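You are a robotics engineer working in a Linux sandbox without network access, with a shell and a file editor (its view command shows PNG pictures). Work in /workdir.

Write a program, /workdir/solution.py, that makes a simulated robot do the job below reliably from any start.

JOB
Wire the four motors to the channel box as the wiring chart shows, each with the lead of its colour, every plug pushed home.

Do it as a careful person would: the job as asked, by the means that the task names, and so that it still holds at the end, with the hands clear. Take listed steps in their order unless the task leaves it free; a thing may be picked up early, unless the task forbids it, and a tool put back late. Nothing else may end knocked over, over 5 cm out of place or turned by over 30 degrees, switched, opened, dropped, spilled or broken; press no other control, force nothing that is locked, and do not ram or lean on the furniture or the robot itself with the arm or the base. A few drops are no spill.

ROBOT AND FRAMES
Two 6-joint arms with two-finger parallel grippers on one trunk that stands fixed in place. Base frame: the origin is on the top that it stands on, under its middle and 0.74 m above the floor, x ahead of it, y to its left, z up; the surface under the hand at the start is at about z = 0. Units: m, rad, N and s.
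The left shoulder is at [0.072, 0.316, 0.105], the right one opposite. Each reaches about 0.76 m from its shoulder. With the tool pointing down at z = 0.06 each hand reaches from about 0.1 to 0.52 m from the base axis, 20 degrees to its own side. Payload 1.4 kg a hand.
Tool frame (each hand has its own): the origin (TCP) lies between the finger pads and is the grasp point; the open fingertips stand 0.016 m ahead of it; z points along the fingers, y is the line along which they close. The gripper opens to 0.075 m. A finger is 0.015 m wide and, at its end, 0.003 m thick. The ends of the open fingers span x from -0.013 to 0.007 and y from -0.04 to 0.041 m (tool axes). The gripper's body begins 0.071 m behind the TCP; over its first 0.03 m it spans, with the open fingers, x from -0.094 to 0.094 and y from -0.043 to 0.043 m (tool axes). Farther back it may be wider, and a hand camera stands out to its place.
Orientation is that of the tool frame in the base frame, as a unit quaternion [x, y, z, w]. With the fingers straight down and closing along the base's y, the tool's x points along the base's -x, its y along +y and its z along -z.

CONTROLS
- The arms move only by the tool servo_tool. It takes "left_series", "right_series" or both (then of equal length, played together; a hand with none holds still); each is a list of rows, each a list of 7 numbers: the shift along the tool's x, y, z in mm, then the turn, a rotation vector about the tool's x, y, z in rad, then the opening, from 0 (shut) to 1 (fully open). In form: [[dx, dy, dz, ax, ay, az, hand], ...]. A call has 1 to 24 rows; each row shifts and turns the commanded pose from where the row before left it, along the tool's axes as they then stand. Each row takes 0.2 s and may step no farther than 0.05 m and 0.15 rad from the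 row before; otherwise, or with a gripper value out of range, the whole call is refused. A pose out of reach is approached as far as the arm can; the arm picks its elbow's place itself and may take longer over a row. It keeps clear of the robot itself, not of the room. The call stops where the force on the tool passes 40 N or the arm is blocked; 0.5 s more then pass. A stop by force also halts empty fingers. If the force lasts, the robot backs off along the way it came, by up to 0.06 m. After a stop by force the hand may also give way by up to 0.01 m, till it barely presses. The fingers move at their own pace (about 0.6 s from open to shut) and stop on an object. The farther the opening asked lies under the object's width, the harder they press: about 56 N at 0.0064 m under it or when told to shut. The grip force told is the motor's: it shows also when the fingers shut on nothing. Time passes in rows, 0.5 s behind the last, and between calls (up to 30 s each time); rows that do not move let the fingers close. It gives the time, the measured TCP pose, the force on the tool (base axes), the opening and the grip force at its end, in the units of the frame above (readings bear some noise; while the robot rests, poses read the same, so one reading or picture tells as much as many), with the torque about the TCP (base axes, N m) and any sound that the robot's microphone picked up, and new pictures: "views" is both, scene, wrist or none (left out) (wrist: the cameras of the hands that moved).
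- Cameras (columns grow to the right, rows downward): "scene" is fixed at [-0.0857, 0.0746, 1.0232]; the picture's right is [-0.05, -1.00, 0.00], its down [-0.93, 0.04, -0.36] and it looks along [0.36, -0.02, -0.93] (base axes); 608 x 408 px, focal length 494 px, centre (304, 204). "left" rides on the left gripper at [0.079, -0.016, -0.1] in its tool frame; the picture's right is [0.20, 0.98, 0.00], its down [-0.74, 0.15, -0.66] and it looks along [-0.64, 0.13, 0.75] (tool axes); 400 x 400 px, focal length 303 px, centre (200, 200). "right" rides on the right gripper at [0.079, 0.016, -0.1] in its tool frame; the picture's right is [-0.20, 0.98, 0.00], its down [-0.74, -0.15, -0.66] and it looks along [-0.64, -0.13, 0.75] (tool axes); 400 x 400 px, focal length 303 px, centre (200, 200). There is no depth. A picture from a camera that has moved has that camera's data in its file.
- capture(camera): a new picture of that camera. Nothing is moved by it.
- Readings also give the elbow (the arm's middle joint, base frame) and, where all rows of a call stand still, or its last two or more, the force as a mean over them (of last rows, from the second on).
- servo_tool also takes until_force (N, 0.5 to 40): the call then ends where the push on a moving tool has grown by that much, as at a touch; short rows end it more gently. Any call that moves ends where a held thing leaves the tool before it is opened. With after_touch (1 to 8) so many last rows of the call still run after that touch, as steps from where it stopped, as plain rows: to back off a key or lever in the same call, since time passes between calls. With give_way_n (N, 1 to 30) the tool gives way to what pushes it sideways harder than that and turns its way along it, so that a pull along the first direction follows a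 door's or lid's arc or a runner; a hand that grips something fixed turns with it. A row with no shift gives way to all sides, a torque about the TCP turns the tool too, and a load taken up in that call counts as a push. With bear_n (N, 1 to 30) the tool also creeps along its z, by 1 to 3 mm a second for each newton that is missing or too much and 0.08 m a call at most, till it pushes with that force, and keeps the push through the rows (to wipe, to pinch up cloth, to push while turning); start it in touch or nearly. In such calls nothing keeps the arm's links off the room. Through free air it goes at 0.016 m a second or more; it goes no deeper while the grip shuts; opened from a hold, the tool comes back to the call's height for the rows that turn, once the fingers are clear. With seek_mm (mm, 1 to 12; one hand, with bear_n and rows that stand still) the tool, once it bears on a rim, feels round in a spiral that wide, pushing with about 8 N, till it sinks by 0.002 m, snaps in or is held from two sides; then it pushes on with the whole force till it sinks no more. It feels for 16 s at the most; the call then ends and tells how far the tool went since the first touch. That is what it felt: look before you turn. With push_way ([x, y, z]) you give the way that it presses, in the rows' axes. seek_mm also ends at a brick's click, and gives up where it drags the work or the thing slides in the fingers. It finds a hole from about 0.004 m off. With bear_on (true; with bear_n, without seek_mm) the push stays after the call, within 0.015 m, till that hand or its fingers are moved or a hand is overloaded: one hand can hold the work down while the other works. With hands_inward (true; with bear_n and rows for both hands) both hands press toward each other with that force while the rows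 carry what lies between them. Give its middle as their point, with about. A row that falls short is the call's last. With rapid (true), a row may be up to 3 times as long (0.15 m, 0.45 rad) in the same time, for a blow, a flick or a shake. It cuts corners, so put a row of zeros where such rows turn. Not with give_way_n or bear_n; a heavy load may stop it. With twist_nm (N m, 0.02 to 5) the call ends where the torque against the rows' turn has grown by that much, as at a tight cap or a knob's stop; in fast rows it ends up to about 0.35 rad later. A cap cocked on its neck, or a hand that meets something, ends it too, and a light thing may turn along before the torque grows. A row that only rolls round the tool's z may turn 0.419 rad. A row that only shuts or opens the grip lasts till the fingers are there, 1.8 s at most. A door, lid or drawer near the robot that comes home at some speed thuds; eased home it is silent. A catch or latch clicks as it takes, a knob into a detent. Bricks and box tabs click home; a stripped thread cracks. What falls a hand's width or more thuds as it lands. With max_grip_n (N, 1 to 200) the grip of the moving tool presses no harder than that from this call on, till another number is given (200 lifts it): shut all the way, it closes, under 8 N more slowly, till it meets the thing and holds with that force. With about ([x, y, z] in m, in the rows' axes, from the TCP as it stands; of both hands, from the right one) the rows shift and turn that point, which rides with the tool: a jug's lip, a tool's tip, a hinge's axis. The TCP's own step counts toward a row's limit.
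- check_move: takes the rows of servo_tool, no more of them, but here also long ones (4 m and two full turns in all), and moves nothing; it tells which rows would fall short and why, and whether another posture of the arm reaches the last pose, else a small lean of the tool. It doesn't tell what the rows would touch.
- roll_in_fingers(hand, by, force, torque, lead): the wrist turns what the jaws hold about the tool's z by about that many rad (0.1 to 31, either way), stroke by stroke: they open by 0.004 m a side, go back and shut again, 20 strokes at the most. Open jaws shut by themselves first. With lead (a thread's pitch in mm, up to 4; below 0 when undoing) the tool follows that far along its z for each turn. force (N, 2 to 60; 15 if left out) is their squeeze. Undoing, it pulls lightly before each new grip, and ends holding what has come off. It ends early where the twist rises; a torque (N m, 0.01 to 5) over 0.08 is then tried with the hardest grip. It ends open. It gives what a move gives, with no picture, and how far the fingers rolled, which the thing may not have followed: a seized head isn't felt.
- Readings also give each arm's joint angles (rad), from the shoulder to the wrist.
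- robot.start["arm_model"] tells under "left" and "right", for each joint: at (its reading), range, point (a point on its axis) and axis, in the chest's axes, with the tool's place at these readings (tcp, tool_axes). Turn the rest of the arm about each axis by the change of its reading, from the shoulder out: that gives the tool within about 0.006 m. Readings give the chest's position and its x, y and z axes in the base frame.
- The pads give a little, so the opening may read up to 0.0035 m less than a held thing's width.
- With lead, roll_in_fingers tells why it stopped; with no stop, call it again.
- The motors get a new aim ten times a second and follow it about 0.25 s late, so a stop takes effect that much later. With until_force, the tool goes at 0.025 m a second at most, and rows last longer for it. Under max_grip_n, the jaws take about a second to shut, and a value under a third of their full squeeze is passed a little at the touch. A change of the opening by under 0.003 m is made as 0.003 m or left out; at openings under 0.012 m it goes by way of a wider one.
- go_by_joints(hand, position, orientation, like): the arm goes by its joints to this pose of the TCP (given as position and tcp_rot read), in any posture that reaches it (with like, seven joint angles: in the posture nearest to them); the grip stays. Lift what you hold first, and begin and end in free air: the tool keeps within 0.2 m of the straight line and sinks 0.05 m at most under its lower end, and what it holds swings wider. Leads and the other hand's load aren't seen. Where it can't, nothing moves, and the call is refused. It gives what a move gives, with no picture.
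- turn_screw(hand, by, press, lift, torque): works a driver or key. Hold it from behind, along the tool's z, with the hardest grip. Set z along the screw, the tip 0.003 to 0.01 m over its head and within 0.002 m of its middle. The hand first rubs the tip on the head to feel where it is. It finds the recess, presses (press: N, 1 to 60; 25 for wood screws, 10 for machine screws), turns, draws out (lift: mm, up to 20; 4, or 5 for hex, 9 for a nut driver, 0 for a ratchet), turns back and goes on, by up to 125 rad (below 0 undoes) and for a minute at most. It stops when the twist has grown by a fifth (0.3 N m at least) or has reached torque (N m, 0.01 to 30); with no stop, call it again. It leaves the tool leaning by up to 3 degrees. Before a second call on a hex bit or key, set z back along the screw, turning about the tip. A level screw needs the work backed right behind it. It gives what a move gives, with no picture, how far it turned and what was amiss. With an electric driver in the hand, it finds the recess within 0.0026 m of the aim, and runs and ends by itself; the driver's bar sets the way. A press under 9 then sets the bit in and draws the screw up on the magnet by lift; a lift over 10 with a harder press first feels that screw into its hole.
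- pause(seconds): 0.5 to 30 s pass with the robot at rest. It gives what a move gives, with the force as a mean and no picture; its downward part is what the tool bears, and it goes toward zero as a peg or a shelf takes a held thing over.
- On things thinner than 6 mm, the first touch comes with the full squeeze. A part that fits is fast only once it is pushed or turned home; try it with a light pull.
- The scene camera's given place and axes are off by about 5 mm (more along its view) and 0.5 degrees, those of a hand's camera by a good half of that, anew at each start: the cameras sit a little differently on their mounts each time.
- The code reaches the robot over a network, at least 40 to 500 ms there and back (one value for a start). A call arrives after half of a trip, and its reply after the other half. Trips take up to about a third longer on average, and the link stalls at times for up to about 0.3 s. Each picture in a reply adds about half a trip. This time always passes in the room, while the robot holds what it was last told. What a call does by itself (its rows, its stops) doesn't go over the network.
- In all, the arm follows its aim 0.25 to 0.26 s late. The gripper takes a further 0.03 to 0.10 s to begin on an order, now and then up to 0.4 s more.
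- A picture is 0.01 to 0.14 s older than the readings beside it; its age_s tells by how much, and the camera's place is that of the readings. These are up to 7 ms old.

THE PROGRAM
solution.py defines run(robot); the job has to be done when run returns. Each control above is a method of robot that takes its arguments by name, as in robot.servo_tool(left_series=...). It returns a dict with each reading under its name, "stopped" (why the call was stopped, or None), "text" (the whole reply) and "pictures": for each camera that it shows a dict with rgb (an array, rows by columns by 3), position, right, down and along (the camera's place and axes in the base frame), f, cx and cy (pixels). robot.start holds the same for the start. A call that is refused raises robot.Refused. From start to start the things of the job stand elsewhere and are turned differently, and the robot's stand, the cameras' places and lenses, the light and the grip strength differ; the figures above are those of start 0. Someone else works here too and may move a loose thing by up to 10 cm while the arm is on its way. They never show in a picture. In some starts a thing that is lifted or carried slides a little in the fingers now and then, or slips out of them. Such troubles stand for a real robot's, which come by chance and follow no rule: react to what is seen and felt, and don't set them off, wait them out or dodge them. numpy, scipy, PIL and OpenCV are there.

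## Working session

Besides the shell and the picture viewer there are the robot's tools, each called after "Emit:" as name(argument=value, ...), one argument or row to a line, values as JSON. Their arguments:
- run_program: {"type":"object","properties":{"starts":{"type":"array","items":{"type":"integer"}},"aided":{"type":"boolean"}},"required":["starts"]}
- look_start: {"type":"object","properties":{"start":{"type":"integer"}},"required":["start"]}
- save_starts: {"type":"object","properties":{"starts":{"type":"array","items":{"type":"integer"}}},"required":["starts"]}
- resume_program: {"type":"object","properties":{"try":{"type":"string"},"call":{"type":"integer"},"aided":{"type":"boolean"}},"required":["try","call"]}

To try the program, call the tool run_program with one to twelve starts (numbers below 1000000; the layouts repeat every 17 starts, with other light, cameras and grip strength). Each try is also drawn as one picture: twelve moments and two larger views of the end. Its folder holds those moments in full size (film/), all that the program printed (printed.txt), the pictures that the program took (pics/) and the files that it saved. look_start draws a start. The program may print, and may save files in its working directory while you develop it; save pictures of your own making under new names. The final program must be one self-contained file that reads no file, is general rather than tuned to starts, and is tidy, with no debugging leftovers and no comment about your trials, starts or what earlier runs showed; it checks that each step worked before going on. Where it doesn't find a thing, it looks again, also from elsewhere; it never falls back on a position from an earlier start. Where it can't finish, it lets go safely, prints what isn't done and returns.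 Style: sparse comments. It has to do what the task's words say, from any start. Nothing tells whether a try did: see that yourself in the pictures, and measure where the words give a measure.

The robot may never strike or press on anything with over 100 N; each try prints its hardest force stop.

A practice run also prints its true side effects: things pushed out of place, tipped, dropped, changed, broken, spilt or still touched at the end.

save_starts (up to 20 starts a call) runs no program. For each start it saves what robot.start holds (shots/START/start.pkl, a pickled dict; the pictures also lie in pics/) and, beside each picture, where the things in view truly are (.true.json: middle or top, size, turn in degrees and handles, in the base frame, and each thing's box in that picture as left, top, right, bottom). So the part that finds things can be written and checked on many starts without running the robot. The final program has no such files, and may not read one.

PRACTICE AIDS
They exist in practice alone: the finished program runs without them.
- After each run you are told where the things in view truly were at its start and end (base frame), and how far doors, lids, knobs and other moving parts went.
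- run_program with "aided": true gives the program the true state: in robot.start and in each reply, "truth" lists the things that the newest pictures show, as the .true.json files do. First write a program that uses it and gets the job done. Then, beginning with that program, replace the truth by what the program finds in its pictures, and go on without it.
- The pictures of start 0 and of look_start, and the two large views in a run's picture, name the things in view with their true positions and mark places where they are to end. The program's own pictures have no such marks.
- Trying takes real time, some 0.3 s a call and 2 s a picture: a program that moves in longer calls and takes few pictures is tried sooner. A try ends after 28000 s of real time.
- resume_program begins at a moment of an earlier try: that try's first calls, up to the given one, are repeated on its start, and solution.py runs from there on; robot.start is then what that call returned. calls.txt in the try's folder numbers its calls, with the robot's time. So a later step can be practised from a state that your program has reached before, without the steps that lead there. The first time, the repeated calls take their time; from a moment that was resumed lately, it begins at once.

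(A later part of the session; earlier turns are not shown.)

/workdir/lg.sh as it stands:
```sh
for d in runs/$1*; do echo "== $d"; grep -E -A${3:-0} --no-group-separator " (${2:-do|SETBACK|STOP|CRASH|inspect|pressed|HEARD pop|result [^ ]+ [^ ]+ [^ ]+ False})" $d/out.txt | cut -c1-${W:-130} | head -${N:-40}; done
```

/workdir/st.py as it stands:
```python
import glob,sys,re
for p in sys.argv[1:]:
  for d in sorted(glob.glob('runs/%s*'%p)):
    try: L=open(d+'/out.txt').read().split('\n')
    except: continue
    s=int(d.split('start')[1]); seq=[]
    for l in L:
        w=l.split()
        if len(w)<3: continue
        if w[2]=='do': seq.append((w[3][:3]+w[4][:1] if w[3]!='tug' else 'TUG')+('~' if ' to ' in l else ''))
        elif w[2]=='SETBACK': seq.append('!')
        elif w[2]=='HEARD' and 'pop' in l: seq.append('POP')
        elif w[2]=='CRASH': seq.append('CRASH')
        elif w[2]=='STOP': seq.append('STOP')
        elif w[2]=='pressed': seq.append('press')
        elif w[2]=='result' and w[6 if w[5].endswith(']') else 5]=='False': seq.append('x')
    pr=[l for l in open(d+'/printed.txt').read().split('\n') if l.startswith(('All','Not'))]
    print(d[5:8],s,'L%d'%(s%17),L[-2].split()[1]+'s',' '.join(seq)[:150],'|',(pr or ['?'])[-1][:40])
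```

Emit:
run_program(
  starts=[51,52,53,54,55,57,58,60,61,64,66,67],
  aided=true,
)

```text
start 51: the program ran to its end; ended at 758 s after 534 calls; force stops 0; side effects: none; picture: runs/034_start51/film.png
truly, at the start (base frame, m): blue lead middle [0.21, 0.286, 0.01]; blue plug middle [0.198, 0.395, 0.006], turned 18.0 degrees; blue plug middle [0.238, 0.394, 0.006], turned 6.0 degrees; red lead middle [0.278, -0.017, 0.006]; red plug middle [0.26, 0.091, 0.006], turned 23.0 degrees; red plug middle [0.3, 0.091, 0.006], turned 6.0 degrees; green lead middle [0.315, 0.312, 0.01]; green plug middle [0.275, 0.413, 0.006], turned 34.0 degrees; green plug middle [0.314, 0.423, 0.006], turned 21.0 degrees; black lead middle [0.267, -0.091, 0.009]; black plug middle [0.239, 0.016, 0.006], turned 26.0 degrees; black plug middle [0.279, 0.018, 0.006], turned 12.0 degrees; teal club t-shirt middle [0.319, -0.431, 0.032], its own corners (two of the hem, then the upper outer ends) [[0.315, -0.352, 0.001], [0.323, -0.424, 0.001], [0.221, -0.48, 0.001], [0.396, -0.376, 0.001]], the middle of its top edge [0.297, -0.515, 0.005], 20% lying open; motor test rig middle [0.441, 0.091, 0.045], turned -91.0 degrees; wiring chart middle [0.601, 0.108, 0.133], turned -90.0 degrees
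truly, at the end (base frame, m): blue lead middle [0.28, 0.19, 0.015]; blue plug middle [0.388, 0.222, 0.028], turned -91.0 degrees; blue plug middle [0.386, 0.152, 0.028], turned 23.0 degrees; red lead middle [0.291, 0.001, 0.014]; red plug middle [0.385, 0.112, 0.028], turned 18.0 degrees; red plug middle [0.381, -0.113, 0.028], turned 84.0 degrees; green lead middle [0.294, 0.185, 0.017]; green plug middle [0.389, 0.297, 0.028], turned -91.0 degrees; green plug middle [0.385, 0.072, 0.028], turned -79.0 degrees; black lead middle [0.276, -0.012, 0.019]; black plug middle [0.384, 0.032, 0.028], turned 7.0 degrees; black plug middle [0.382, -0.038, 0.028], turned 14.0 degrees; teal club t-shirt middle [0.319, -0.431, 0.032], its own corners (two of the hem, then the upper outer ends) [[0.315, -0.352, 0.001], [0.323, -0.424, 0.001], [0.221, -0.48, 0.001], [0.396, -0.376, 0.001]], the middle of its top edge [0.297, -0.515, 0.005], 20% lying open; motor test rig middle [0.441, 0.091, 0.045], turned -91.0 degrees
All eight plugs are home.

start 52: the program ran to its end; ended at 728 s after 542 calls; force stops 0; side effects: none; picture: runs/034_start52/film.png
truly, at the start (base frame, m): blue lead middle [0.217, 0.251, 0.01]; blue plug middle [0.201, 0.36, 0.006], turned 20.0 degrees; blue plug middle [0.241, 0.36, 0.006], turned 8.0 degrees; red lead middle [0.289, -0.161, 0.01]; red plug middle [0.256, -0.057, 0.006], turned 29.0 degrees; red plug middle [0.296, -0.05, 0.006], turned 17.0 degrees; green lead middle [0.282, 0.194, 0.01]; green plug middle [0.269, 0.303, 0.006], turned 19.0 degrees; green plug middle [0.309, 0.302, 0.006], turned 6.0 degrees; black lead middle [0.181, -0.068, 0.01]; black plug middle [0.188, 0.041, 0.006], turned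 8.0 degrees; black plug middle [0.227, 0.033, 0.006], turned -4.0 degrees; teal club t-shirt middle [0.319, -0.481, 0.032], its own corners (two of the hem, then the upper outer ends) [[0.315, -0.402, 0.001], [0.323, -0.474, 0.001], [0.221, -0.53, 0.001], [0.396, -0.426, 0.001]], the middle of its top edge [0.297, -0.565, 0.005], 20% lying open; motor test rig middle [0.445, 0.05, 0.045], turned -90.0 degrees; wiring chart middle [0.603, 0.094, 0.133], turned -90.0 degrees
truly, at the end (base frame, m): blue lead middle [0.283, 0.146, 0.015]; blue plug middle [0.39, 0.18, 0.028], turned -90.0 degrees; blue plug middle [0.39, 0.11, 0.028], turned 43.0 degrees; red lead middle [0.297, -0.042, 0.014]; red plug middle [0.39, 0.07, 0.028], turned -89.0 degrees; red plug middle [0.39, -0.155, 0.028], turned 88.0 degrees; green lead middle [0.296, 0.142, 0.016]; green plug middle [0.39, 0.255, 0.028], turned -90.0 degrees; green plug middle [0.39, 0.03, 0.028], turned -81.0 degrees; black lead middle [0.283, -0.045, 0.014]; black plug middle [0.39, -0.01, 0.028], turned -90.0 degrees; black plug middle [0.39, -0.08, 0.028], turned -4.0 degrees; teal club t-shirt middle [0.319, -0.481, 0.032], its own corners (two of the hem, then the upper outer ends) [[0.315, -0.402, 0.001], [0.323, -0.474, 0.001], [0.221, -0.53, 0.001], [0.396, -0.426, 0.001]], the middle of its top edge [0.297, -0.565, 0.005], 20% lying open; motor test rig middle [0.446, 0.05, 0.045], turned -90.0 degrees
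All eight plugs are home.

start 53: the program ran to its end; ended at 1006 s after 557 calls; force stops 0; side effects: none; picture: runs/034_start53/film.png
truly, at the start (base frame, m): blue lead middle [0.205, 0.268, 0.01]; blue plug middle [0.196, 0.378, 0.006], turned 17.0 degrees; blue plug middle [0.236, 0.375, 0.006], turned 4.0 degrees; red lead middle [0.275, -0.039, 0.01]; red plug middle [0.259, 0.07, 0.006], turned 20.0 degrees; red plug middle [0.299, 0.07, 0.006], turned 8.0 degrees; green lead middle [0.313, 0.263, 0.01]; green plug middle [0.287, 0.369, 0.006], turned 25.0 degrees; green plug middle [0.327, 0.373, 0.006], turned 13.0 degrees; black lead middle [0.226, -0.112, 0.01]; black plug middle [0.194, -0.007, 0.006], turned 29.0 degrees; black plug middle [0.233, -0.001, 0.006], turned 16.0 degrees; teal club t-shirt middle [0.319, -0.431, 0.032], its own corners (two of the hem, then the upper outer ends) [[0.315, -0.352, 0.001], [0.323, -0.424, 0.001], [0.221, -0.48, 0.001], [0.396, -0.376, 0.001]], the middle of its top edge [0.297, -0.515, 0.005], 20% lying open; motor test rig middle [0.437, 0.104, 0.045], turned -91.0 degrees; wiring chart middle [0.606, 0.058, 0.133], turned -89.0 degrees
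truly, at the end (base frame, m): blue lead middle [0.276, 0.202, 0.015]; blue plug middle [0.383, 0.235, 0.028], turned -91.0 degrees; blue plug middle [0.382, 0.165, 0.028], turned -73.0 degrees; red lead middle [0.287, 0.015, 0.014]; red plug middle [0.382, 0.125, 0.028], turned -90.0 degrees; red plug middle [0.378, -0.099, 0.028], turned 29.0 degrees; green lead middle [0.289, 0.198, 0.016]; green plug middle [0.384, 0.31, 0.028], turned -90.0 degrees; green plug middle [0.381, 0.085, 0.028], turned 40.0 degrees; black lead middle [0.273, 0.006, 0.025]; black plug middle [0.379, -0.025, 0.028], turned 94.0 degrees; black plug middle [0.38, 0.045, 0.028], turned 89.0 degrees; teal club t-shirt middle [0.319, -0.431, 0.032], its own corners (two of the hem, then the upper outer ends) [[0.315, -0.352, 0.001], [0.323, -0.424, 0.001], [0.221, -0.48, 0.001], [0.396, -0.376, 0.001]], the middle of its top edge [0.297, -0.515, 0.005], 20% lying open; motor test rig middle [0.437, 0.104, 0.045], turned -91.0 degrees; wiring chart middle [0.606, 0.058, 0.133], turned -89.0 degrees
All eight plugs are home.

start 54: the program ran to its end; ended at 852 s after 553 calls; force stops 0; side effects: none; picture: runs/034_start54/film.png
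truly, at the start (base frame, m): blue lead middle [0.217, 0.401, 0.01]; blue plug middle [0.202, 0.51, 0.006], turned 20.0 degrees; blue plug middle [0.241, 0.51, 0.006], turned 8.0 degrees; red lead middle [0.275, 0.061, 0.01]; red plug middle [0.259, 0.17, 0.006], turned 20.0 degrees; red plug middle [0.299, 0.17, 0.006], turned 8.0 degrees; green lead middle [0.318, 0.347, 0.01]; black lead middle [0.196, -0.028, 0.01]; black plug middle [0.18, 0.08, 0.006], turned 20.0 degrees; black plug middle [0.22, 0.08, 0.006], turned 8.0 degrees; teal club t-shirt middle [0.319, -0.331, 0.032], its own corners (two of the hem, then the upper outer ends) [[0.315, -0.252, 0.001], [0.323, -0.324, 0.001], [0.221, -0.38, 0.001], [0.396, -0.276, 0.001]], the middle of its top edge [0.297, -0.415, 0.005], 20% lying open; motor test rig middle [0.445, 0.2, 0.045], turned -90.0 degrees; wiring chart middle [0.6, 0.2, 0.133], turned -90.0 degrees
truly, at the end (base frame, m): blue lead middle [0.283, 0.296, 0.015]; blue plug middle [0.391, 0.33, 0.028], turned -89.0 degrees; blue plug middle [0.391, 0.26, 0.028], turned 37.0 degrees; red lead middle [0.297, 0.108, 0.014]; red plug middle [0.39, 0.22, 0.028], turned -89.0 degrees; red plug middle [0.39, -0.005, 0.028], turned -66.0 degrees; green lead middle [0.297, 0.292, 0.016]; green plug middle [0.391, 0.405, 0.028], turned -90.0 degrees; green plug middle [0.39, 0.18, 0.028], turned 88.0 degrees; black lead middle [0.283, 0.105, 0.014]; black plug middle [0.39, 0.14, 0.028], turned -90.0 degrees; black plug middle [0.39, 0.07, 0.028], turned 42.0 degrees; teal club t-shirt middle [0.319, -0.331, 0.032], its own corners (two of the hem, then the upper outer ends) [[0.315, -0.252, 0.001], [0.323, -0.324, 0.001], [0.221, -0.38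, 0.001], [0.396, -0.276, 0.001]], the middle of its top edge [0.297, -0.415, 0.005], 20% lying open; motor test rig middle [0.446, 0.2, 0.045], turned -90.0 degrees; wiring chart middle [0.6, 0.2, 0.133], turned -90.0 degrees
All eight plugs are home.

start 55: the program ran to its end; ended at 1099 s after 586 calls; force stops 0; side effects: none; picture: runs/034_start55/film.png
truly, at the start (base frame, m): blue lead middle [0.217, 0.401, 0.01]; red lead middle [0.32, 0.003, 0.006]; red plug middle [0.248, 0.086, 0.008], turned 34.0 degrees; red plug middle [0.279, 0.105, 0.006], turned -21.0 degrees; green lead middle [0.294, 0.376, 0.01]; green plug middle [0.283, 0.485, 0.006], turned 17.0 degrees; green plug middle [0.323, 0.483, 0.006], turned 5.0 degrees; black lead middle [0.285, 0.076, 0.005]; black plug middle [0.245, 0.179, 0.006], turned -76.0 degrees; black plug middle [0.284, 0.187, 0.006], turned -9.0 degrees; teal club t-shirt middle [0.319, -0.331, 0.032], its own corners (two of the hem, then the upper outer ends) [[0.315, -0.252, 0.001], [0.323, -0.324, 0.001], [0.221, -0.38, 0.001], [0.396, -0.276, 0.001]], the middle of its top edge [0.297, -0.415, 0.005], 20% lying open; motor test rig middle [0.445, 0.2, 0.045], turned -90.0 degrees; wiring chart middle [0.6, 0.2, 0.133], turned -90.0 degrees
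truly, at the end (base frame, m): blue lead middle [0.283, 0.295, 0.015]; blue plug middle [0.39, 0.33, 0.028], turned -89.0 degrees; blue plug middle [0.39, 0.26, 0.028], turned 149.0 degrees; red lead middle [0.299, 0.111, 0.015]; red plug middle [0.39, 0.22, 0.028], turned -89.0 degrees; red plug middle [0.39, -0.005, 0.028], turned -99.0 degrees; green lead middle [0.297, 0.293, 0.015]; green plug middle [0.39, 0.405, 0.028], turned -89.0 degrees; green plug middle [0.39, 0.18, 0.028], turned 50.0 degrees; black lead middle [0.284, 0.096, 0.013]; black plug middle [0.39, 0.14, 0.028], turned 87.0 degrees; black plug middle [0.39, 0.07, 0.028], turned 64.0 degrees; teal club t-shirt middle [0.319, -0.331, 0.032], its own corners (two of the hem, then the upper outer ends) [[0.315, -0.252, 0.001], [0.323, -0.324, 0.001], [0.221, -0.38, 0.001], [0.396, -0.276, 0.001]], the middle of its top edge [0.297, -0.415, 0.005], 20% lying open; motor test rig middle [0.446, 0.2, 0.045], turned -90.0 degrees; wiring chart middle [0.6, 0.2, 0.133], turned -90.0 degrees
All eight plugs are home.

start 57: the program ran to its end; ended at 760 s after 550 calls; force stops 0; side effects: none; picture: runs/034_start57/film.png
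truly, at the start (base frame, m): blue lead middle [0.172, 0.254, 0.01]; blue plug middle [0.209, 0.358, 0.006], turned -8.0 degrees; blue plug middle [0.244, 0.339, 0.006], turned -18.0 degrees; red lead middle [0.275, -0.039, 0.01]; red plug middle [0.259, 0.07, 0.006], turned 20.0 degrees; red plug middle [0.299, 0.07, 0.006], turned 8.0 degrees; green lead middle [0.299, 0.308, 0.01]; green plug middle [0.271, 0.414, 0.006], turned 27.0 degrees; green plug middle [0.31, 0.419, 0.006], turned 14.0 degrees; black lead middle [0.207, -0.031, 0.01]; black plug middle [0.184, 0.076, 0.006], turned 24.0 degrees; black plug middle [0.224, 0.079, 0.006], turned 12.0 degrees; teal club t-shirt middle [0.319, -0.431, 0.032], its own corners (two of the hem, then the upper outer ends) [[0.315, -0.352, 0.001], [0.323, -0.424, 0.001], [0.221, -0.48, 0.001], [0.396, -0.376, 0.001]], the middle of its top edge [0.297, -0.515, 0.005], 20% lying open; motor test rig middle [0.439, 0.133, 0.045], turned -91.0 degrees; wiring chart middle [0.6, 0.1, 0.133], turned -90.0 degrees
truly, at the end (base frame, m): blue lead middle [0.278, 0.231, 0.015]; blue plug middle [0.386, 0.264, 0.028], turned -91.0 degrees; blue plug middle [0.385, 0.194, 0.028], turned 45.0 degrees; red lead middle [0.288, 0.044, 0.014]; red plug middle [0.384, 0.154, 0.028], turned -91.0 degrees; red plug middle [0.378, -0.071, 0.028], turned 87.0 degrees; green lead middle [0.292, 0.228, 0.016]; green plug middle [0.388, 0.339, 0.028], turned -91.0 degrees; green plug middle [0.383, 0.114, 0.028], turned 92.0 degrees; black lead middle [0.28, 0.045, 0.022]; black plug middle [0.38, 0.004, 0.028], turned -92.0 degrees; black plug middle [0.382, 0.074, 0.028], turned 89.0 degrees; teal club t-shirt middle [0.319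, -0.431, 0.032], its own corners (two of the hem, then the upper outer ends) [[0.315, -0.352, 0.001], [0.323, -0.424, 0.001], [0.221, -0.48, 0.001], [0.396, -0.376, 0.001]], the middle of its top edge [0.297, -0.515, 0.005], 20% lying open; motor test rig middle [0.439, 0.133, 0.045], turned -91.0 degrees
All eight plugs are home.

start 58: the program ran to its end; ended at 1015 s after 687 calls; force stops 0; side effects: none; picture: runs/034_start58/film.png
truly, at the start (base frame, m): blue lead middle [0.226, 0.173, 0.01]; blue plug middle [0.197, 0.279, 0.006], turned 28.0 degrees; blue plug middle [0.236, 0.284, 0.006], turned 15.0 degrees; red lead middle [0.275, -0.139, 0.01]; red plug middle [0.259, -0.03, 0.006], turned 20.0 degrees; red plug middle [0.299, -0.03, 0.006], turned 8.0 degrees; green lead middle [0.304, 0.077, 0.01]; green plug middle [0.283, 0.184, 0.006], turned 23.0 degrees; green plug middle [0.322, 0.186, 0.006], turned 11.0 degrees; black lead middle [0.219, -0.145, 0.01]; black plug middle [0.183, -0.041, 0.006], turned 31.0 degrees; black plug middle [0.223, -0.034, 0.006], turned 18.0 degrees; teal club t-shirt middle [0.319, -0.531, 0.032], its own corners (two of the hem, then the upper outer ends) [[0.315, -0.452, 0.001], [0.323, -0.524, 0.001], [0.221, -0.58, 0.001], [0.396, -0.476, 0.001]], the middle of its top edge [0.297, -0.615, 0.005], 20% lying open; motor test rig middle [0.445, 0.0, 0.045], turned -90.0 degrees; wiring chart middle [0.6, 0.0, 0.133], turned -90.0 degrees
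truly, at the end (base frame, m): blue lead middle [0.336, 0.115, 0.015]; blue plug middle [0.447, 0.135, 0.028], turned -99.0 degrees; blue plug middle [0.436, 0.066, 0.028], turned 1.0 degrees; red lead middle [0.32, -0.07, 0.014]; red plug middle [0.43, 0.026, 0.028], turned -99.0 degrees; red plug middle [0.394, -0.196, 0.028], turned 66.0 degrees; green lead middle [0.349, 0.113, 0.017]; green plug middle [0.459, 0.209, 0.028], turned -27.0 degrees; green plug middle [0.424, -0.013, 0.028], turned 86.0 degrees; black lead middle [0.306, -0.07, 0.013]; black plug middle [0.417, -0.053, 0.028], turned -99.0 degrees; black plug middle [0.406, -0.122, 0.028], turned 24.0 degrees; teal club t-shirt middle [0.319, -0.531, 0.032], its own corners (two of the hem, then the upper outer ends) [[0.315, -0.452, 0.001], [0.323, -0.524, 0.001], [0.221, -0.58, 0.001], [0.396, -0.476, 0.001]], the middle of its top edge [0.297, -0.615, 0.005], 20% lying open; motor test rig middle [0.482, -0.002, 0.045], turned -99.0 degrees; wiring chart middle [0.627, -0.01, 0.133], turned -97.0 degrees
Setback: the rig is not where it was.
All eight plugs are home.

start 60: the program ran to its end; ended at 853 s after 555 calls; force stops 0; side effects: none; picture: runs/034_start60/film.png
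truly, at the start (base frame, m): blue lead middle [0.219, 0.201, 0.009]; blue plug middle [0.202, 0.31, 0.006], turned 21.0 degrees; blue plug middle [0.242, 0.31, 0.006], turned 13.0 degrees; red lead middle [0.275, -0.139, 0.01]; red plug middle [0.259, -0.03, 0.006], turned 20.0 degrees; red plug middle [0.299, -0.03, 0.006], turned 8.0 degrees; green lead middle [0.253, 0.192, 0.004]; green plug middle [0.291, 0.296, 0.006], turned -59.0 degrees; green plug middle [0.326, 0.277, 0.006], turned -23.0 degrees; black lead middle [0.132, -0.113, 0.01]; black plug middle [0.181, -0.015, 0.006], turned -15.0 degrees; black plug middle [0.214, -0.038, 0.006], turned -28.0 degrees; teal club t-shirt middle [0.319, -0.531, 0.032], its own corners (two of the hem, then the upper outer ends) [[0.315, -0.452, 0.001], [0.323, -0.524, 0.001], [0.221, -0.58, 0.001], [0.396, -0.476, 0.001]], the middle of its top edge [0.297, -0.615, 0.005], 20% lying open; motor test rig middle [0.441, 0.038, 0.045], turned -90.0 degrees; wiring chart middle [0.605, -0.021, 0.133], turned -90.0 degrees
truly, at the end (base frame, m): blue lead middle [0.277, 0.132, 0.017]; blue plug middle [0.384, 0.167, 0.029], turned -90.0 degrees; blue plug middle [0.385, 0.097, 0.028], turned 78.0 degrees; red lead middle [0.293, -0.055, 0.013]; red plug middle [0.385, 0.057, 0.028], turned -89.0 degrees; red plug middle [0.386, -0.167, 0.028], turned 85.0 degrees; green lead middle [0.292, 0.133, 0.016]; green plug middle [0.385, 0.018, 0.028], turned 103.0 degrees; green plug middle [0.384, 0.242, 0.028], turned -144.0 degrees; black lead middle [0.279, -0.058, 0.013]; black plug middle [0.385, -0.023, 0.028], turned -89.0 degrees; black plug middle [0.386, -0.093, 0.028], turned 66.0 degrees; teal club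 t-shirt middle [0.319, -0.531, 0.032], its own corners (two of the hem, then the upper outer ends) [[0.315, -0.452, 0.001], [0.323, -0.524, 0.001], [0.221, -0.58, 0.001], [0.396, -0.476, 0.001]], the middle of its top edge [0.297, -0.615, 0.005], 20% lying open; motor test rig middle [0.441, 0.038, 0.045], turned -90.0 degrees; wiring chart middle [0.605, -0.021, 0.133], turned -90.0 degrees
All eight plugs are home.

start 61: the program ran to its end; ended at 1236 s after 764 calls; force stops 0; side effects: none; picture: runs/034_start61/film.png
truly, at the start (base frame, m): blue lead middle [0.225, 0.346, 0.01]; blue plug middle [0.197, 0.452, 0.006], turned 27.0 degrees; blue plug middle [0.236, 0.457, 0.006], turned 15.0 degrees; red lead middle [0.273, 0.012, 0.01]; red plug middle [0.259, 0.12, 0.006], turned 19.0 degrees; red plug middle [0.299, 0.12, 0.006], turned 9.0 degrees; green lead middle [0.308, 0.296, 0.01]; green plug middle [0.296, 0.405, 0.006], turned 18.0 degrees; green plug middle [0.336, 0.403, 0.006], turned 5.0 degrees; black lead middle [0.269, -0.068, 0.01]; black plug middle [0.238, 0.038, 0.006], turned 29.0 degrees; black plug middle [0.278, 0.043, 0.006], turned 0.0 degrees; motor test rig middle [0.439, 0.174, 0.045], turned -91.0 degrees; teal club t-shirt middle [0.319, -0.381, 0.032], its own corners (two of the hem, then the upper outer ends) [[0.315, -0.302, 0.001], [0.323, -0.374, 0.001], [0.221, -0.43, 0.001], [0.396, -0.326, 0.001]], the middle of its top edge [0.297, -0.465, 0.005], 20% lying open; wiring chart middle [0.608, 0.184, 0.133], turned -87.0 degrees
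truly, at the end (base frame, m): blue lead middle [0.278, 0.272, 0.016]; blue plug middle [0.386, 0.305, 0.028], turned -91.0 degrees; blue plug middle [0.385, 0.235, 0.028], turned -54.0 degrees; red lead middle [0.294, 0.096, 0.017]; red plug middle [0.385, 0.195, 0.028], turned -90.0 degrees; red plug middle [0.381, -0.03, 0.028], turned -42.0 degrees; green lead middle [0.293, 0.269, 0.016]; green plug middle [0.387, 0.38, 0.028], turned 41.0 degrees; green plug middle [0.384, 0.155, 0.028], turned -19.0 degrees; black lead middle [0.35, 0.101, 0.019]; black plug middle [0.383, 0.045, 0.028], turned -91.0 degrees; black plug middle [0.38, 0.115, 0.028], turned -44.0 degrees; teal club t-shirt middle [0.319, -0.381, 0.032], its own corners (two of the hem, then the upper outer ends) [[0.315, -0.302, 0.001], [0.323, -0.374, 0.001], [0.221, -0.43, 0.001], [0.396, -0.326, 0.001]], the middle of its top edge [0.297, -0.465, 0.005], 20% lying open; motor test rig middle [0.44, 0.174, 0.045], turned -91.0 degrees; wiring chart middle [0.608, 0.184, 0.133], turned -87.0 degrees
Setback: the fingers did not close on the red plug.
All eight plugs are home.

start 64: the program ran to its end; ended at 837 s after 521 calls; force stops 0; side effects: none; picture: runs/034_start64/film.png
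truly, at the start (base frame, m): blue lead middle [0.209, 0.293, 0.01]; blue plug middle [0.196, 0.402, 0.006], turned 19.0 degrees; blue plug middle [0.235, 0.401, 0.006], turned 7.0 degrees; red lead middle [0.275, -0.039, 0.01]; red plug middle [0.259, 0.07, 0.006], turned 20.0 degrees; red plug middle [0.299, 0.07, 0.006], turned 8.0 degrees; green lead middle [0.292, 0.286, 0.01]; green plug middle [0.266, 0.392, 0.006], turned 25.0 degrees; green plug middle [0.306, 0.396, 0.006], turned 13.0 degrees; black lead middle [0.182, -0.07, 0.01]; black plug middle [0.183, 0.04, 0.006], turned 11.0 degrees; black plug middle [0.223, 0.034, 0.006], turned -1.0 degrees; teal club t-shirt middle [0.319, -0.431, 0.032], its own corners (two of the hem, then the upper outer ends) [[0.315, -0.352, 0.001], [0.323, -0.424, 0.001], [0.221, -0.48, 0.001], [0.396, -0.376, 0.001]], the middle of its top edge [0.297, -0.515, 0.005], 20% lying open; motor test rig middle [0.445, 0.1, 0.045], turned -90.0 degrees; wiring chart middle [0.607, 0.119, 0.133], turned -90.0 degrees
truly, at the end (base frame, m): blue lead middle [0.284, 0.196, 0.015]; blue plug middle [0.391, 0.23, 0.028], turned -90.0 degrees; blue plug middle [0.391, 0.16, 0.028], turned 91.0 degrees; red lead middle [0.298, 0.007, 0.014]; red plug middle [0.391, 0.12, 0.028], turned 44.0 degrees; red plug middle [0.39, -0.105, 0.028], turned 86.0 degrees; green lead middle [0.298, 0.192, 0.016]; green plug middle [0.391, 0.305, 0.028], turned -90.0 degrees; green plug middle [0.391, 0.08, 0.028], turned -59.0 degrees; black lead middle [0.283, 0.004, 0.015]; black plug middle [0.391, 0.04, 0.028], turned -90.0 degrees; black plug middle [0.39, -0.03, 0.028], turned -70.0 degrees; teal club t-shirt middle [0.319, -0.431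, 0.032], its own corners (two of the hem, then the upper outer ends) [[0.315, -0.352, 0.001], [0.323, -0.424, 0.001], [0.221, -0.48, 0.001], [0.396, -0.376, 0.001]], the middle of its top edge [0.297, -0.515, 0.005], 20% lying open; motor test rig middle [0.447, 0.1, 0.045], turned -90.0 degrees
All eight plugs are home.

start 66: the program ran to its end; ended at 887 s after 600 calls; force stops 0; side effects: none; picture: runs/034_start66/film.png
truly, at the start (base frame, m): blue lead middle [0.167, 0.251, 0.01]; red lead middle [0.225, -0.089, 0.01]; red plug middle [0.209, 0.02, 0.006], turned 20.0 degrees; red plug middle [0.249, 0.02, 0.006], turned 8.0 degrees; green lead middle [0.26, 0.214, 0.01]; green plug middle [0.239, 0.321, 0.006], turned 23.0 degrees; green plug middle [0.279, 0.323, 0.006], turned 10.0 degrees; black lead middle [0.15, -0.103, 0.01]; black plug middle [0.139, 0.006, 0.006], turned 18.0 degrees; black plug middle [0.179, 0.004, 0.006], turned 5.0 degrees; motor test rig middle [0.386, 0.064, 0.045], turned -89.0 degrees; teal club t-shirt middle [0.269, -0.481, 0.032], its own corners (two of the hem, then the upper outer ends) [[0.265, -0.402, 0.001], [0.273, -0.474, 0.001], [0.171, -0.53, 0.001], [0.346, -0.426, 0.001]], the middle of its top edge [0.247, -0.565, 0.005], 20% lying open; wiring chart middle [0.557, 0.027, 0.133], turned -92.0 degrees
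truly, at the end (base frame, m): blue lead middle [0.27, 0.148, 0.022]; blue plug middle [0.33, 0.193, 0.028], turned 91.0 degrees; blue plug middle [0.331, 0.123, 0.028], turned 59.0 degrees; red lead middle [0.242, -0.039, 0.018]; red plug middle [0.331, 0.083, 0.028], turned -104.0 degrees; red plug middle [0.333, -0.142, 0.028], turned 89.0 degrees; green lead middle [0.237, 0.153, 0.017]; green plug middle [0.329, 0.268, 0.028], turned -89.0 degrees; green plug middle [0.331, 0.043, 0.028], turned 88.0 degrees; black lead middle [0.225, -0.03, 0.014]; black plug middle [0.332, 0.003, 0.028], turned -89.0 degrees; black plug middle [0.333, -0.067, 0.028], turned -31.0 degrees; teal club t-shirt middle [0.269, -0.481, 0.032], its own corners (two of the hem, then the upper outer ends) [[0.265, -0.402, 0.001], [0.273, -0.474, 0.001], [0.171, -0.53, 0.001], [0.346, -0.426, 0.001]], the middle of its top edge [0.247, -0.565, 0.005], 20% lying open; motor test rig middle [0.387, 0.064, 0.045], turned -89.0 degrees; wiring chart middle [0.557, 0.027, 0.133], turned -92.0 degrees
All eight plugs are home.

start 67: the program ran to its end; ended at 899 s after 578 calls; force stops 1, the hardest at 69 N; side effects: none; picture: runs/034_start67/film.png
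truly, at the start (base frame, m): blue lead middle [0.217, 0.351, 0.01]; blue plug middle [0.202, 0.46, 0.006], turned 20.0 degrees; blue plug middle [0.241, 0.46, 0.006], turned 8.0 degrees; red lead middle [0.275, 0.011, 0.01]; red plug middle [0.259, 0.12, 0.006], turned 20.0 degrees; red plug middle [0.299, 0.12, 0.006], turned 8.0 degrees; green lead middle [0.33, 0.33, 0.01]; green plug middle [0.3, 0.435, 0.006], turned 28.0 degrees; green plug middle [0.34, 0.441, 0.006], turned 16.0 degrees; black lead middle [0.155, 0.004, 0.01]; black plug middle [0.182, 0.11, 0.006], turned -2.0 degrees; black plug middle [0.219, 0.095, 0.006], turned -15.0 degrees; teal club t-shirt middle [0.319, -0.381, 0.032], its own corners (two of the hem, then the upper outer ends) [[0.315, -0.302, 0.001], [0.323, -0.374, 0.001], [0.221, -0.43, 0.001], [0.396, -0.326, 0.001]], the middle of its top edge [0.297, -0.465, 0.005], 20% lying open; motor test rig middle [0.435, 0.146, 0.045], turned -90.0 degrees
truly, at the end (base frame, m): blue lead middle [0.293, 0.249, 0.027]; blue plug middle [0.381, 0.276, 0.028], turned -14.0 degrees; blue plug middle [0.381, 0.206, 0.028], turned -90.0 degrees; red lead middle [0.289, 0.046, 0.018]; red plug middle [0.38, 0.166, 0.028], turned -91.0 degrees; red plug middle [0.378, -0.059, 0.028], turned 88.0 degrees; green lead middle [0.289, 0.238, 0.019]; green plug middle [0.38, 0.126, 0.028], turned 88.0 degrees; green plug middle [0.382, 0.351, 0.028], turned 90.0 degrees; black lead middle [0.272, 0.056, 0.014]; black plug middle [0.38, 0.086, 0.028], turned -90.0 degrees; black plug middle [0.379, 0.016, 0.028], turned -6.0 degrees; teal club t-shirt middle [0.319, -0.381, 0.032], its own corners (two of the hem, then the upper outer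 ends) [[0.315, -0.302, 0.001], [0.323, -0.374, 0.001], [0.221, -0.43, 0.001], [0.396, -0.326, 0.001]], the middle of its top edge [0.297, -0.465, 0.005], 20% lying open; motor test rig middle [0.436, 0.146, 0.045], turned -90.0 degrees
All eight plugs are home.
```

```bash
cd /workdir; python st.py 034; grep -n -B12 -A4 "STOP" runs/034_start67/out.txt | cut -c1-160; W=120 sh lg.sh 034_start58 "do|SETBACK|result|STOP|HEARD"
```

```text
034 51 L0 755s redW red2 blaR bla4 gre3 greF blu1 bluL | All eight plugs are home.
034 52 L1 725s redW red2 blaR bla4 gre3 greF blu1 bluL | All eight plugs are home.
034 53 L2 1002s redW red2 x blaR bla4 gre3 greF blu1 bluL | All eight plugs are home.
034 54 L3 847s redW red2 blaR bla4 gre3 greF blu1 bluL | All eight plugs are home.
034 55 L4 1094s blaR x redW x red2 bla4 gre3 greF blu1 bluL | All eight plugs are home.
034 57 L6 756s redW red2 blaR bla4 x gre3 greF blu1 bluL | All eight plugs are home.
034 58 L7 1012s redW red2 blaR bla4 blu1 gre3 greF x ! greF x bluL | All eight plugs are home.
034 60 L9 850s redW red2 blaR bla4 gre3 greF blu1 bluL | All eight plugs are home.
034 61 L10 1232s redW x red2 ! gre3 blu1 blaR red2 bla4 greF bluL press press | All eight plugs are home.
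034 64 L13 833s redW red2 blaR bla4 gre3 greF blu1 bluL | All eight plugs are home.
034 66 L15 884s redW red2 blaR bla4 gre3 greF blu1~ blu1 bluL | All eight plugs are home.
034 67 L16 895s redW red2 blaR bla4 x gre3 greF STOP blu1 bluL | All eight plugs are home.
442-391 613 option blue 1 [191.1 465.3 5.3] 90.55 0 ['left'] 1
443-391 613 option blue LEFT [191.1 465.3 5.3] 90.55 0 ['left'] 1
444-394 624 rig #115 share 0.91 seen 193 bloom 0.10 x [ 2.5 -1.1  0.8] [-0.2 -0.2 -0. ]
445-396 628 rig #116 share 0.84 seen 184 bloom -0.03 x [1.2 0.7 1.4] [ 0.1 -0.3  0.1]
446-398 631 rig #117 share 0.84 seen 177 bloom -0.11 x [ 1.1 -0.3  1.2] [ 0.2 -0.3 -0. ]
447-398 631 do green FAN left [250.1 352.0] 84.04 0.9515
448-401 639 aim #118 share 0.99 seen 82 bloom 0.27 x [ 1.3  1.2 -0.9] [2.2 0.5 0.2] green False [249.1 353.4 6.3]
449-403 643 aim #119 share 0.99 seen 82 bloom 0.25 x [-0.8 -0.2 -0.8] [-1.8  0.5 -0.1] green False [249.2 352.6 6.4]
450-405 647 touch 18.24 1.997
451-406 648 touch 18.04 0.2015
452-408 650 aim #120 share 0.99 seen 74 bloom 0.31 x [-1.  -0.1 -0.3] [-1.   0.3 -0.3] green False [249.1 351.6 6.5]
453-408 650 miss 0.7845 [1.1 -0.4 0.8] 0.2661 -0
454:409 652 STOP stopped in row 2 (left hand): the force on the tool passed its limit at 69 N (the readings are from after the stop); the commanded pose is now 
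455-409 652 gap 10.9
456-409 652 roll 0
457-410 653 haul [227.6 343.2 35.6] 3.573 [0.4 0.3 -1.0] [-0.2, 1.1, -4.3] [-0.2 13.3 -6.4 -10.0 0.0 -0.3]
458-411 654 haul [227.2 343.3 52.3] 3.21 [0.7 0.3 -1.0] [-0.4, 3.0, -4.8] [-0.6 -1.3 3.3 -17.5 0.0 -3.1]
== runs/034_start58
25 55 do red WINCH right [297.5 -27.1] 88.78 0.1023
112 170 HEARD snap
114 173 result WINCH [0.000 0.000] True err red right [-0.183 0.383 -0.008] [0.261 0.384 -0.046] seated [-0.406 0.407 0.
118 182 do red 2 right [154.2 -137.5] 107.1 0.2953
165 250 HEARD snap
167 252 result 2 [0.000 0.000] True err red right [-0.188 0.103 -0.106] [-0.4 1.0 0.1] seated [-0.165 0.042 0.204] held 
171 261 do black RIGHT right [219.7 -28.2] 123.2 0.1808
245 359 HEARD snap
247 361 result RIGHT [0.000 0.000] True err black right [-0.2 0.6 -1.1] [0.3 0.7 -0.2] seated [0.4 0.7 -0.7] held [-2.0 
251 370 do black 4 right [181.6 31.4] 94.7 0.2183
303 447 HEARD snap
305 450 result 4 [0.000 0.000] True err black right [1.4 0.7 -0.9] [0.142 0.417 0.199] seated [1.4 0.6 -0.8] held [0.453
310 461 do blue 1 left [227.9 287.9] 96.43 0.37
399 577 HEARD snap
401 580 result 1 [0.000 0.000] True err blue left [-0.150 -0.178 0.155] [0.1 0.7 -0.7] seated [0.008 0.118 0.427] held [
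410 605 do green 3 right [321.3 189.3] 92.07 0.1023
492 711 HEARD snap
494 714 result 3 [0.000 0.000] True err green right [3.0 -1.0 -1.2] [-0.388 0.591 -0.017] seated [3.0 -1.0 -1.1] held [-
498 722 do green FAN right [170.5 43.5] 94.32 0.4401
553 800 result FAN [0.000 0.000] False held [5.1 -0.0 0.5] [-0.0 -2.3 -0.1]
555 804 SETBACK the rig is not where it was
563 820 do green FAN left [419.3 191.7] 37.87 0.04124
604 886 result FAN [0.000 0.000] False held [3.7 -0.1 -0.2] [0.1 0.9 0.1]
620 911 HEARD snap
622 913 result FAN [0.000 0.000] True err green left [-1.1 0.1 0.7] [0.2 0.7 -0.3] seated [-1.3 0.3 1.0] held [4.0 -0.1 
626 922 do blue LEFT left [268.4 340.3] 92.77 0.2305
675 992 HEARD snap
677 994 result LEFT [0.000 0.000] True err blue left [2.7 0.6 -0.7] [-0.0 1.3 -0.6] seated [2.5 0.9 -0.2] held [-0.322 -
```

```bash
cd /workdir && awk '$1>=494 && $1<=566' runs/034_start58/out.txt | grep -vE " (haul|touch|option|plugfit) " | cut -c1-130; grep -E -A16 "^--- 40[6-9] " runs/034_start67/replies.txt | grep -E "^---|left_(position|force|finger|grasp|mean)|LAG|stopped" | cut -c1-300
```

```text
494 714 rig #114 share 0.67 seen 70 bloom -0.04 x [ 2.2  0.3 -1.5] [-0.3  0.3 -0.3]
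494 714 held #115 share 0.87 seen 54 bloom -0.19 x [0.9 0.  0.2] [-0.1 -0.1  0.1] green
494 714 slid #116 share 0.89 seen 54 bloom -0.11 x [0.5 0.  0.4] [-0.1 -0.2  0. ] green
494 714 result 3 [0.000 0.000] True err green right [3.0 -1.0 -1.2] [-0.388 0.591 -0.017] seated [3.0 -1.0 -1.1] held [-1.2 -0.0 -
498 722 rig #117 share 0.89 seen 73 bloom -0.04 x [ 0.5 -0.4  0.3] [-0.3  0.  -0.1]
498 722 do green FAN right [170.5 43.5] 94.32 0.4401
500 727 aim #119 share 0.99 seen 86 bloom 0.28 x [-0.1 -0.  -2.7] [1.8 1.9 0.2] green False [170.5 43.6 9.3]
502 730 aim #120 share 0.88 seen 83 bloom 0.26 x [-2.9 -0.9 -1.3] [-0.3  1.7 -0.1] green False [171.6 40.8 10.4]
508 738 aim #121 share 0.82 seen 72 bloom 0.23 x [ 0.5 -0.6 -0.2] [-0.7 -0.5  0.2] green False [172.2 41.3 8.9]
508 738 miss 3.128 [-0.2 2.7 3.3] 0.2977 -0
509 740 gap 11.2
509 740 roll 0.375
530 762 rig #122 share 0.91 seen 99 bloom 0.10 x [-1.2 -1.6 -0.8] [-0.4  0.6  0.3]
530 762 held #123 share 0.94 seen 48 bloom -0.15 x [ 4.3 -0.   0.6] [ 0.  -1.9 -0. ] green
530 762 slid #124 share 0.92 seen 49 bloom -0.10 x [3.5 0.  1. ] [ 0.  -1.6 -0.1] green
534 769 rig #125 share 0.84 seen 67 bloom 0.10 x [-2.1 -0.9 -0.6] [-0.2  0.5  0.3]
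534 769 held #126 share 0.88 seen 48 bloom -0.13 x [ 4.9 -0.   0.6] [-0.  -2.2 -0.1] green
534 769 slid #127 share 0.90 seen 48 bloom -0.03 x [4.5 0.  0.9] [-0.  -2.2 -0.1] green
534 769 line [7.2 1.4 -2.7]
535 772 line [5.6 -1.0 -1.2]
536 774 line [5.3 1.1 4.2]
537 776 line [4.3 0.5 2.5]
538 778 line [3.8 -1.0 -2.7]
539 780 line [5.9 1.8 3.1]
540 782 line [3.8 0.8 -2.7]
541 784 set [0.4 1.7 3.7]
542 786 push 4 3.097 [-1.7 0.5]
543 787 push 7 4.78 [-3.0 0.2]
544 788 push 10 6.069 [-3.5 0.4]
545 790 push 13 7.452 [-4.4 0.6]
546 791 push 15 8.337 [-4.9 0.7]
547 792 push 17 13.52 [-5.6 3.4]
548 794 push 18 19.76 [-6.4 6.2]
549 795 push 19 28.71 [-7.5 10.3]
550 796 push 20 39.11 [-8.2 13.2]
551 797 push 21 54.51 [-9.2 15.8]
552 798 push 22 77.23 [-10.5 15.9]
553 800 result FAN [0.000 0.000] False held [5.1 -0.0 0.5] [-0.0 -2.3 -0.1]
555 804 rig #128 share 0.00 seen 85 bloom 0.06 x [ 0.6  0.9 -1.1] [ 0.8  0.2 -0.4]
555 804 SETBACK the rig is not where it was
563 820 rig #129 share 0.87 seen 63 bloom 0.00 x [-0.8  0.5  0.1] [ 0.3  0.2 -0.1]
563 820 do green FAN left [419.3 191.7] 37.87 0.04124
566 830 aim #131 share 0.98 seen 82 bloom 0.27 x [ 2.  -3.2 -1.6] [-1.5 -0.1 -1. ] green False [422.7 190.4 7.4]
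--- 406 servo_tool {'left_series': 3}
left_position: [0.2556, 0.3392, 0.0187]
left_force: [-0.7, 0.5, 8.5]
left_mean force: [-0.33, 0.71, 8.47]
left_finger_gap: 0.0302
left_grasp_force: 0.7
--- 407 servo_tool {'left_series': 1}
left_position: [0.2556, 0.3392, 0.0188]
left_force: [-0.6, 0.3, 7.7]
left_finger_gap: 0.0302
left_grasp_force: 0.1
--- 408 servo_tool {'left_series': 1, 'views': 'wrist'}
left_position: [0.2556, 0.3392, 0.0188]
left_force: [-0.3, -0.5, 7.6]
left_mean force: [-0.33, 0.38, 6.96]
left_finger_gap: 0.0302
left_grasp_force: 0.4
--- 409 servo_tool {'left_series': 2}
left_position: [0.2314, 0.3426, 0.0193]
left_force: [0.0, -1.9, 1.7]
left_mean force: [1.36, 1.32, 6.89]
left_finger_gap: 0.0109
left_grasp_force: 51.6
```

```bash
cd /workdir && cat > t31.py <<'E'
import glob,re,numpy as np,collections
np.set_printoptions(suppress=True,precision=1,linewidth=220)
A=[]
for d in sorted(glob.glob('runs/03[0-9]*')+glob.glob('runs/02[89]*')):
    P=[]
    for l in open(d+'/out.txt'):
        w=l.split()
        if len(w)<3: continue
        if w[2]=='do': hand=w[5]
        if w[2]=='set': e=[float(x) for x in re.findall(r'-?\d+\.\d+',l.split('set')[1])]; P=[]
        if w[2]=='push': P.append((float(w[3]),float(w[4]),*[float(x) for x in re.findall(r'-?\d+\.\d+',l.split('[')[1])]))
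        if w[2]=='result': A.append(dict(run=d[5:8]+d[14:],call=w[0],s=w[3],hand=hand,ok=' True ' in l,e=e,P=np.array(P)))
for s in (('FAN','WINCH'),('LEFT','RIGHT'),tuple('1234')):
    S=[a for a in A if a['s'] in s and a['ok']]
    print(s,len(S),'force at snap',collections.Counter(a['P'][-1,0] for a in S))
    print('  depth at snap',np.percentile([a['P'][-1,1]-a['e'][0] for a in S],[0,10,50,90,98,100]),' before',np.percentile([a['P'][-2,1]-a['e'][0] for a in S],[0,10,50,90,98,100]))
    print('  last but one step',np.percentile([a['P'][-2,1]-a['P'][-3,1] for a in S],[0,10,50,90,98,100]),'last step',np.percentile([a['P'][-1,1]-a['P'][-2,1] for a in S],[0,10,50,90,98,100]))
for a in A:
    if not a['ok'] and len(a['P'])>4 or a['ok'] and a['P'][-1,0]>18: print(a['run'],a['call'],a['s'],a['hand'],a['ok'],np.array(a['e']),a['P'][:,1])
E
python t31.py
```

```text
('FAN', 'WINCH') 72 force at snap Counter({np.float64(17.0): 57, np.float64(18.0): 9, np.float64(19.0): 2, np.float64(15.0): 2, np.float64(20.0): 1, np.float64(22.0): 1})
  depth at snap [11.  12.  13.1 14.8 17.6 22.6]  before [ 7.   7.4  8.4 10.  11.3 12.6]
  last but one step [0.4 0.8 1.1 1.6 1.8 1.9] last step [ 3.   4.1  4.5  5.1  9.6 12.7]
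('LEFT', 'RIGHT') 76 force at snap Counter({np.float64(17.0): 43, np.float64(18.0): 26, np.float64(15.0): 4, np.float64(19.0): 3})
  depth at snap [ 9.3 12.7 14.3 15.7 16.7 18.2]  before [ 4.8  8.4  9.9 11.5 12.8 13.7]
  last but one step [0.4 0.7 1.  1.5 1.9 2.4] last step [3.1 4.  4.3 4.7 5.  5.1]
('1', '2', '3', '4') 145 force at snap Counter({np.float64(17.0): 91, np.float64(18.0): 42, np.float64(19.0): 8, np.float64(15.0): 4})
  depth at snap [ 8.5 12.4 13.5 16.7 18.  19.5]  before [ 4.3  8.   9.3 12.2 14.  15.6]
  last but one step [0.3 0.7 1.1 1.6 2.  2.3] last step [1.  3.9 4.3 4.7 5.1 5.2]
02844 396 2 left False [5.2 1.8 5.4] [0.8 5.5 6.3 7.  7.5 7.8 8.1 8.3 8.6 8.8 9. ]
02844 417 2 left False [1.9 0.4 3.8] [0.6 1.6 2.3 3.1 3.6 4.1 4.4 4.6 5.  5.3 5.5]
02846 125 4 right True [ 0.2 -0.1  0.2] [ 1.3  3.2  5.4  8.1  9.5 10.2 10.7 14.6]
02846 189 2 left True [-0.8 -0.   0.1] [ 1.6  2.9  4.7  6.7  7.5  8.3  9.2 13. ]
02846 258 1 left True [-0.8  0.1 -0.1] [ 1.5  3.5  5.4  6.8  7.8  8.7  9.  12.7]
02848 66 WINCH right True [-0.4  0.7  0.8] [ 0.2  1.1  3.4  4.3  6.6  7.5  7.9 11.9]
02850 133 RIGHT right True [-0.4 -0.1  2. ] [ 1.9  3.7  6.3  8.9 10.1 11.  11.4 15.9]
02856 173 RIGHT right False [-3.6  1.7  0.4] [5.4 6.2 7.1 7.7 8.2 8.7 8.9 9.1 9.5 9.7 9.9]
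02938 73 RIGHT right False [-0.9  2.2  2.9] [1.  2.  3.  3.8 4.4 4.6 5.1 5.5 5.9 6.1 6.5]
02946 99 4 right False [1.7 1.7 3.5] [0.7 1.6 2.4 3.3 3.8 4.3 4.8 5.1 5.3 5.5 5.8]
02946 118 4 right True [3.5 1.2 5.7] [ 1.5  2.5  4.1  6.1  8.3  9.7 10.4 14.2]
03056 316 WINCH right False [-2.1  0.3 -0.5] [ 3.8  4.8  5.3  5.8  6.3  6.8  7.1  7.3  7.9  8.8 10. ]
03056 354 WINCH right False [-3.9  0.4 -0.7] [ 2.7  3.6  6.5  9.2  9.8 16.8 28.6 43.6 59.7 81.7 82.5]
03056 395 WINCH right True [-2.8  0.9  0.4] [ 1.4  2.2  3.7  6.6  7.6  8.5  9.   9.8 13.5]
03221 158 RIGHT right False [2.5 1.9 3. ] [2.9 4.  4.8 5.5 6.  6.7 7.  7.3 7.6 8.  8.2]
03227 155 2 right False [0.6 1.5 2.9] [ 2.3  3.6  5.3  6.6  7.6  8.9  9.3  9.8 10.  10.4 10.9]
03227 178 2 right False [-0.   1.3  2.3] [ 1.7  3.3  4.5  6.   7.2  8.   8.5  8.9  9.4 10.2 10.6]
03245 171 2 right False [1.4 2.8 3.8] [1.4 2.7 3.9 5.  5.7 6.2 6.7 7.2 7.6 7.7 8.1]
03317 261 RIGHT right True [0.3 0.5 2.8] [ 2.9  4.5  6.4  8.6  9.7 10.4 11.  15. ]
03321 615 2 right False [0.8 1.7 3.5] [ 1.6  3.1  4.7  5.9  7.   7.9  8.4  9.   9.4  9.9 10.4]
03329 222 WINCH left True [ 0.3 -3.1  0.9] [ 1.2  2.2  2.9  4.3  4.8  5.3  5.8  6.4  6.6  7.6 18.8]
03329 301 2 right False [0.6 2.6 4.5] [1.1 2.2 3.5 4.2 5.2 5.7 6.1 6.5 6.8 7.1 7.5]
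03452 480 1 left True [-0.4 -0.3  0.1] [ 1.5  2.2  4.   6.3  7.6  8.4  8.8 13. ]
03457 367 3 left True [ 0.4  0.  -0.6] [ 1.4  2.5  4.   6.2  7.7  8.6  9.  13.1]
03458 553 FAN right False [0.4 1.7 3.7] [ 3.1  4.8  6.1  7.5  8.3 13.5 19.8 28.7 39.1 54.5 77.2]
03458 622 FAN left True [ 1.7 -0.4 -0.6] [ 0.9  1.6  3.6  4.8  7.2  8.5  9.  12.7]
03458 677 LEFT left True [-1.7 -0.2  0.1] [ 2.   3.6  6.1  7.5  8.2  8.9  9.5 13.6]
03461 577 4 right True [-0.4 -0.6 -0. ] [ 2.1  4.1  6.9  9.  10.6 12.9 13.8 14.7]
03467 301 4 right True [ 3.6 -0.1  2. ] [ 0.9  2.6  4.9  7.4  8.7 10.  10.6 14.3]
```

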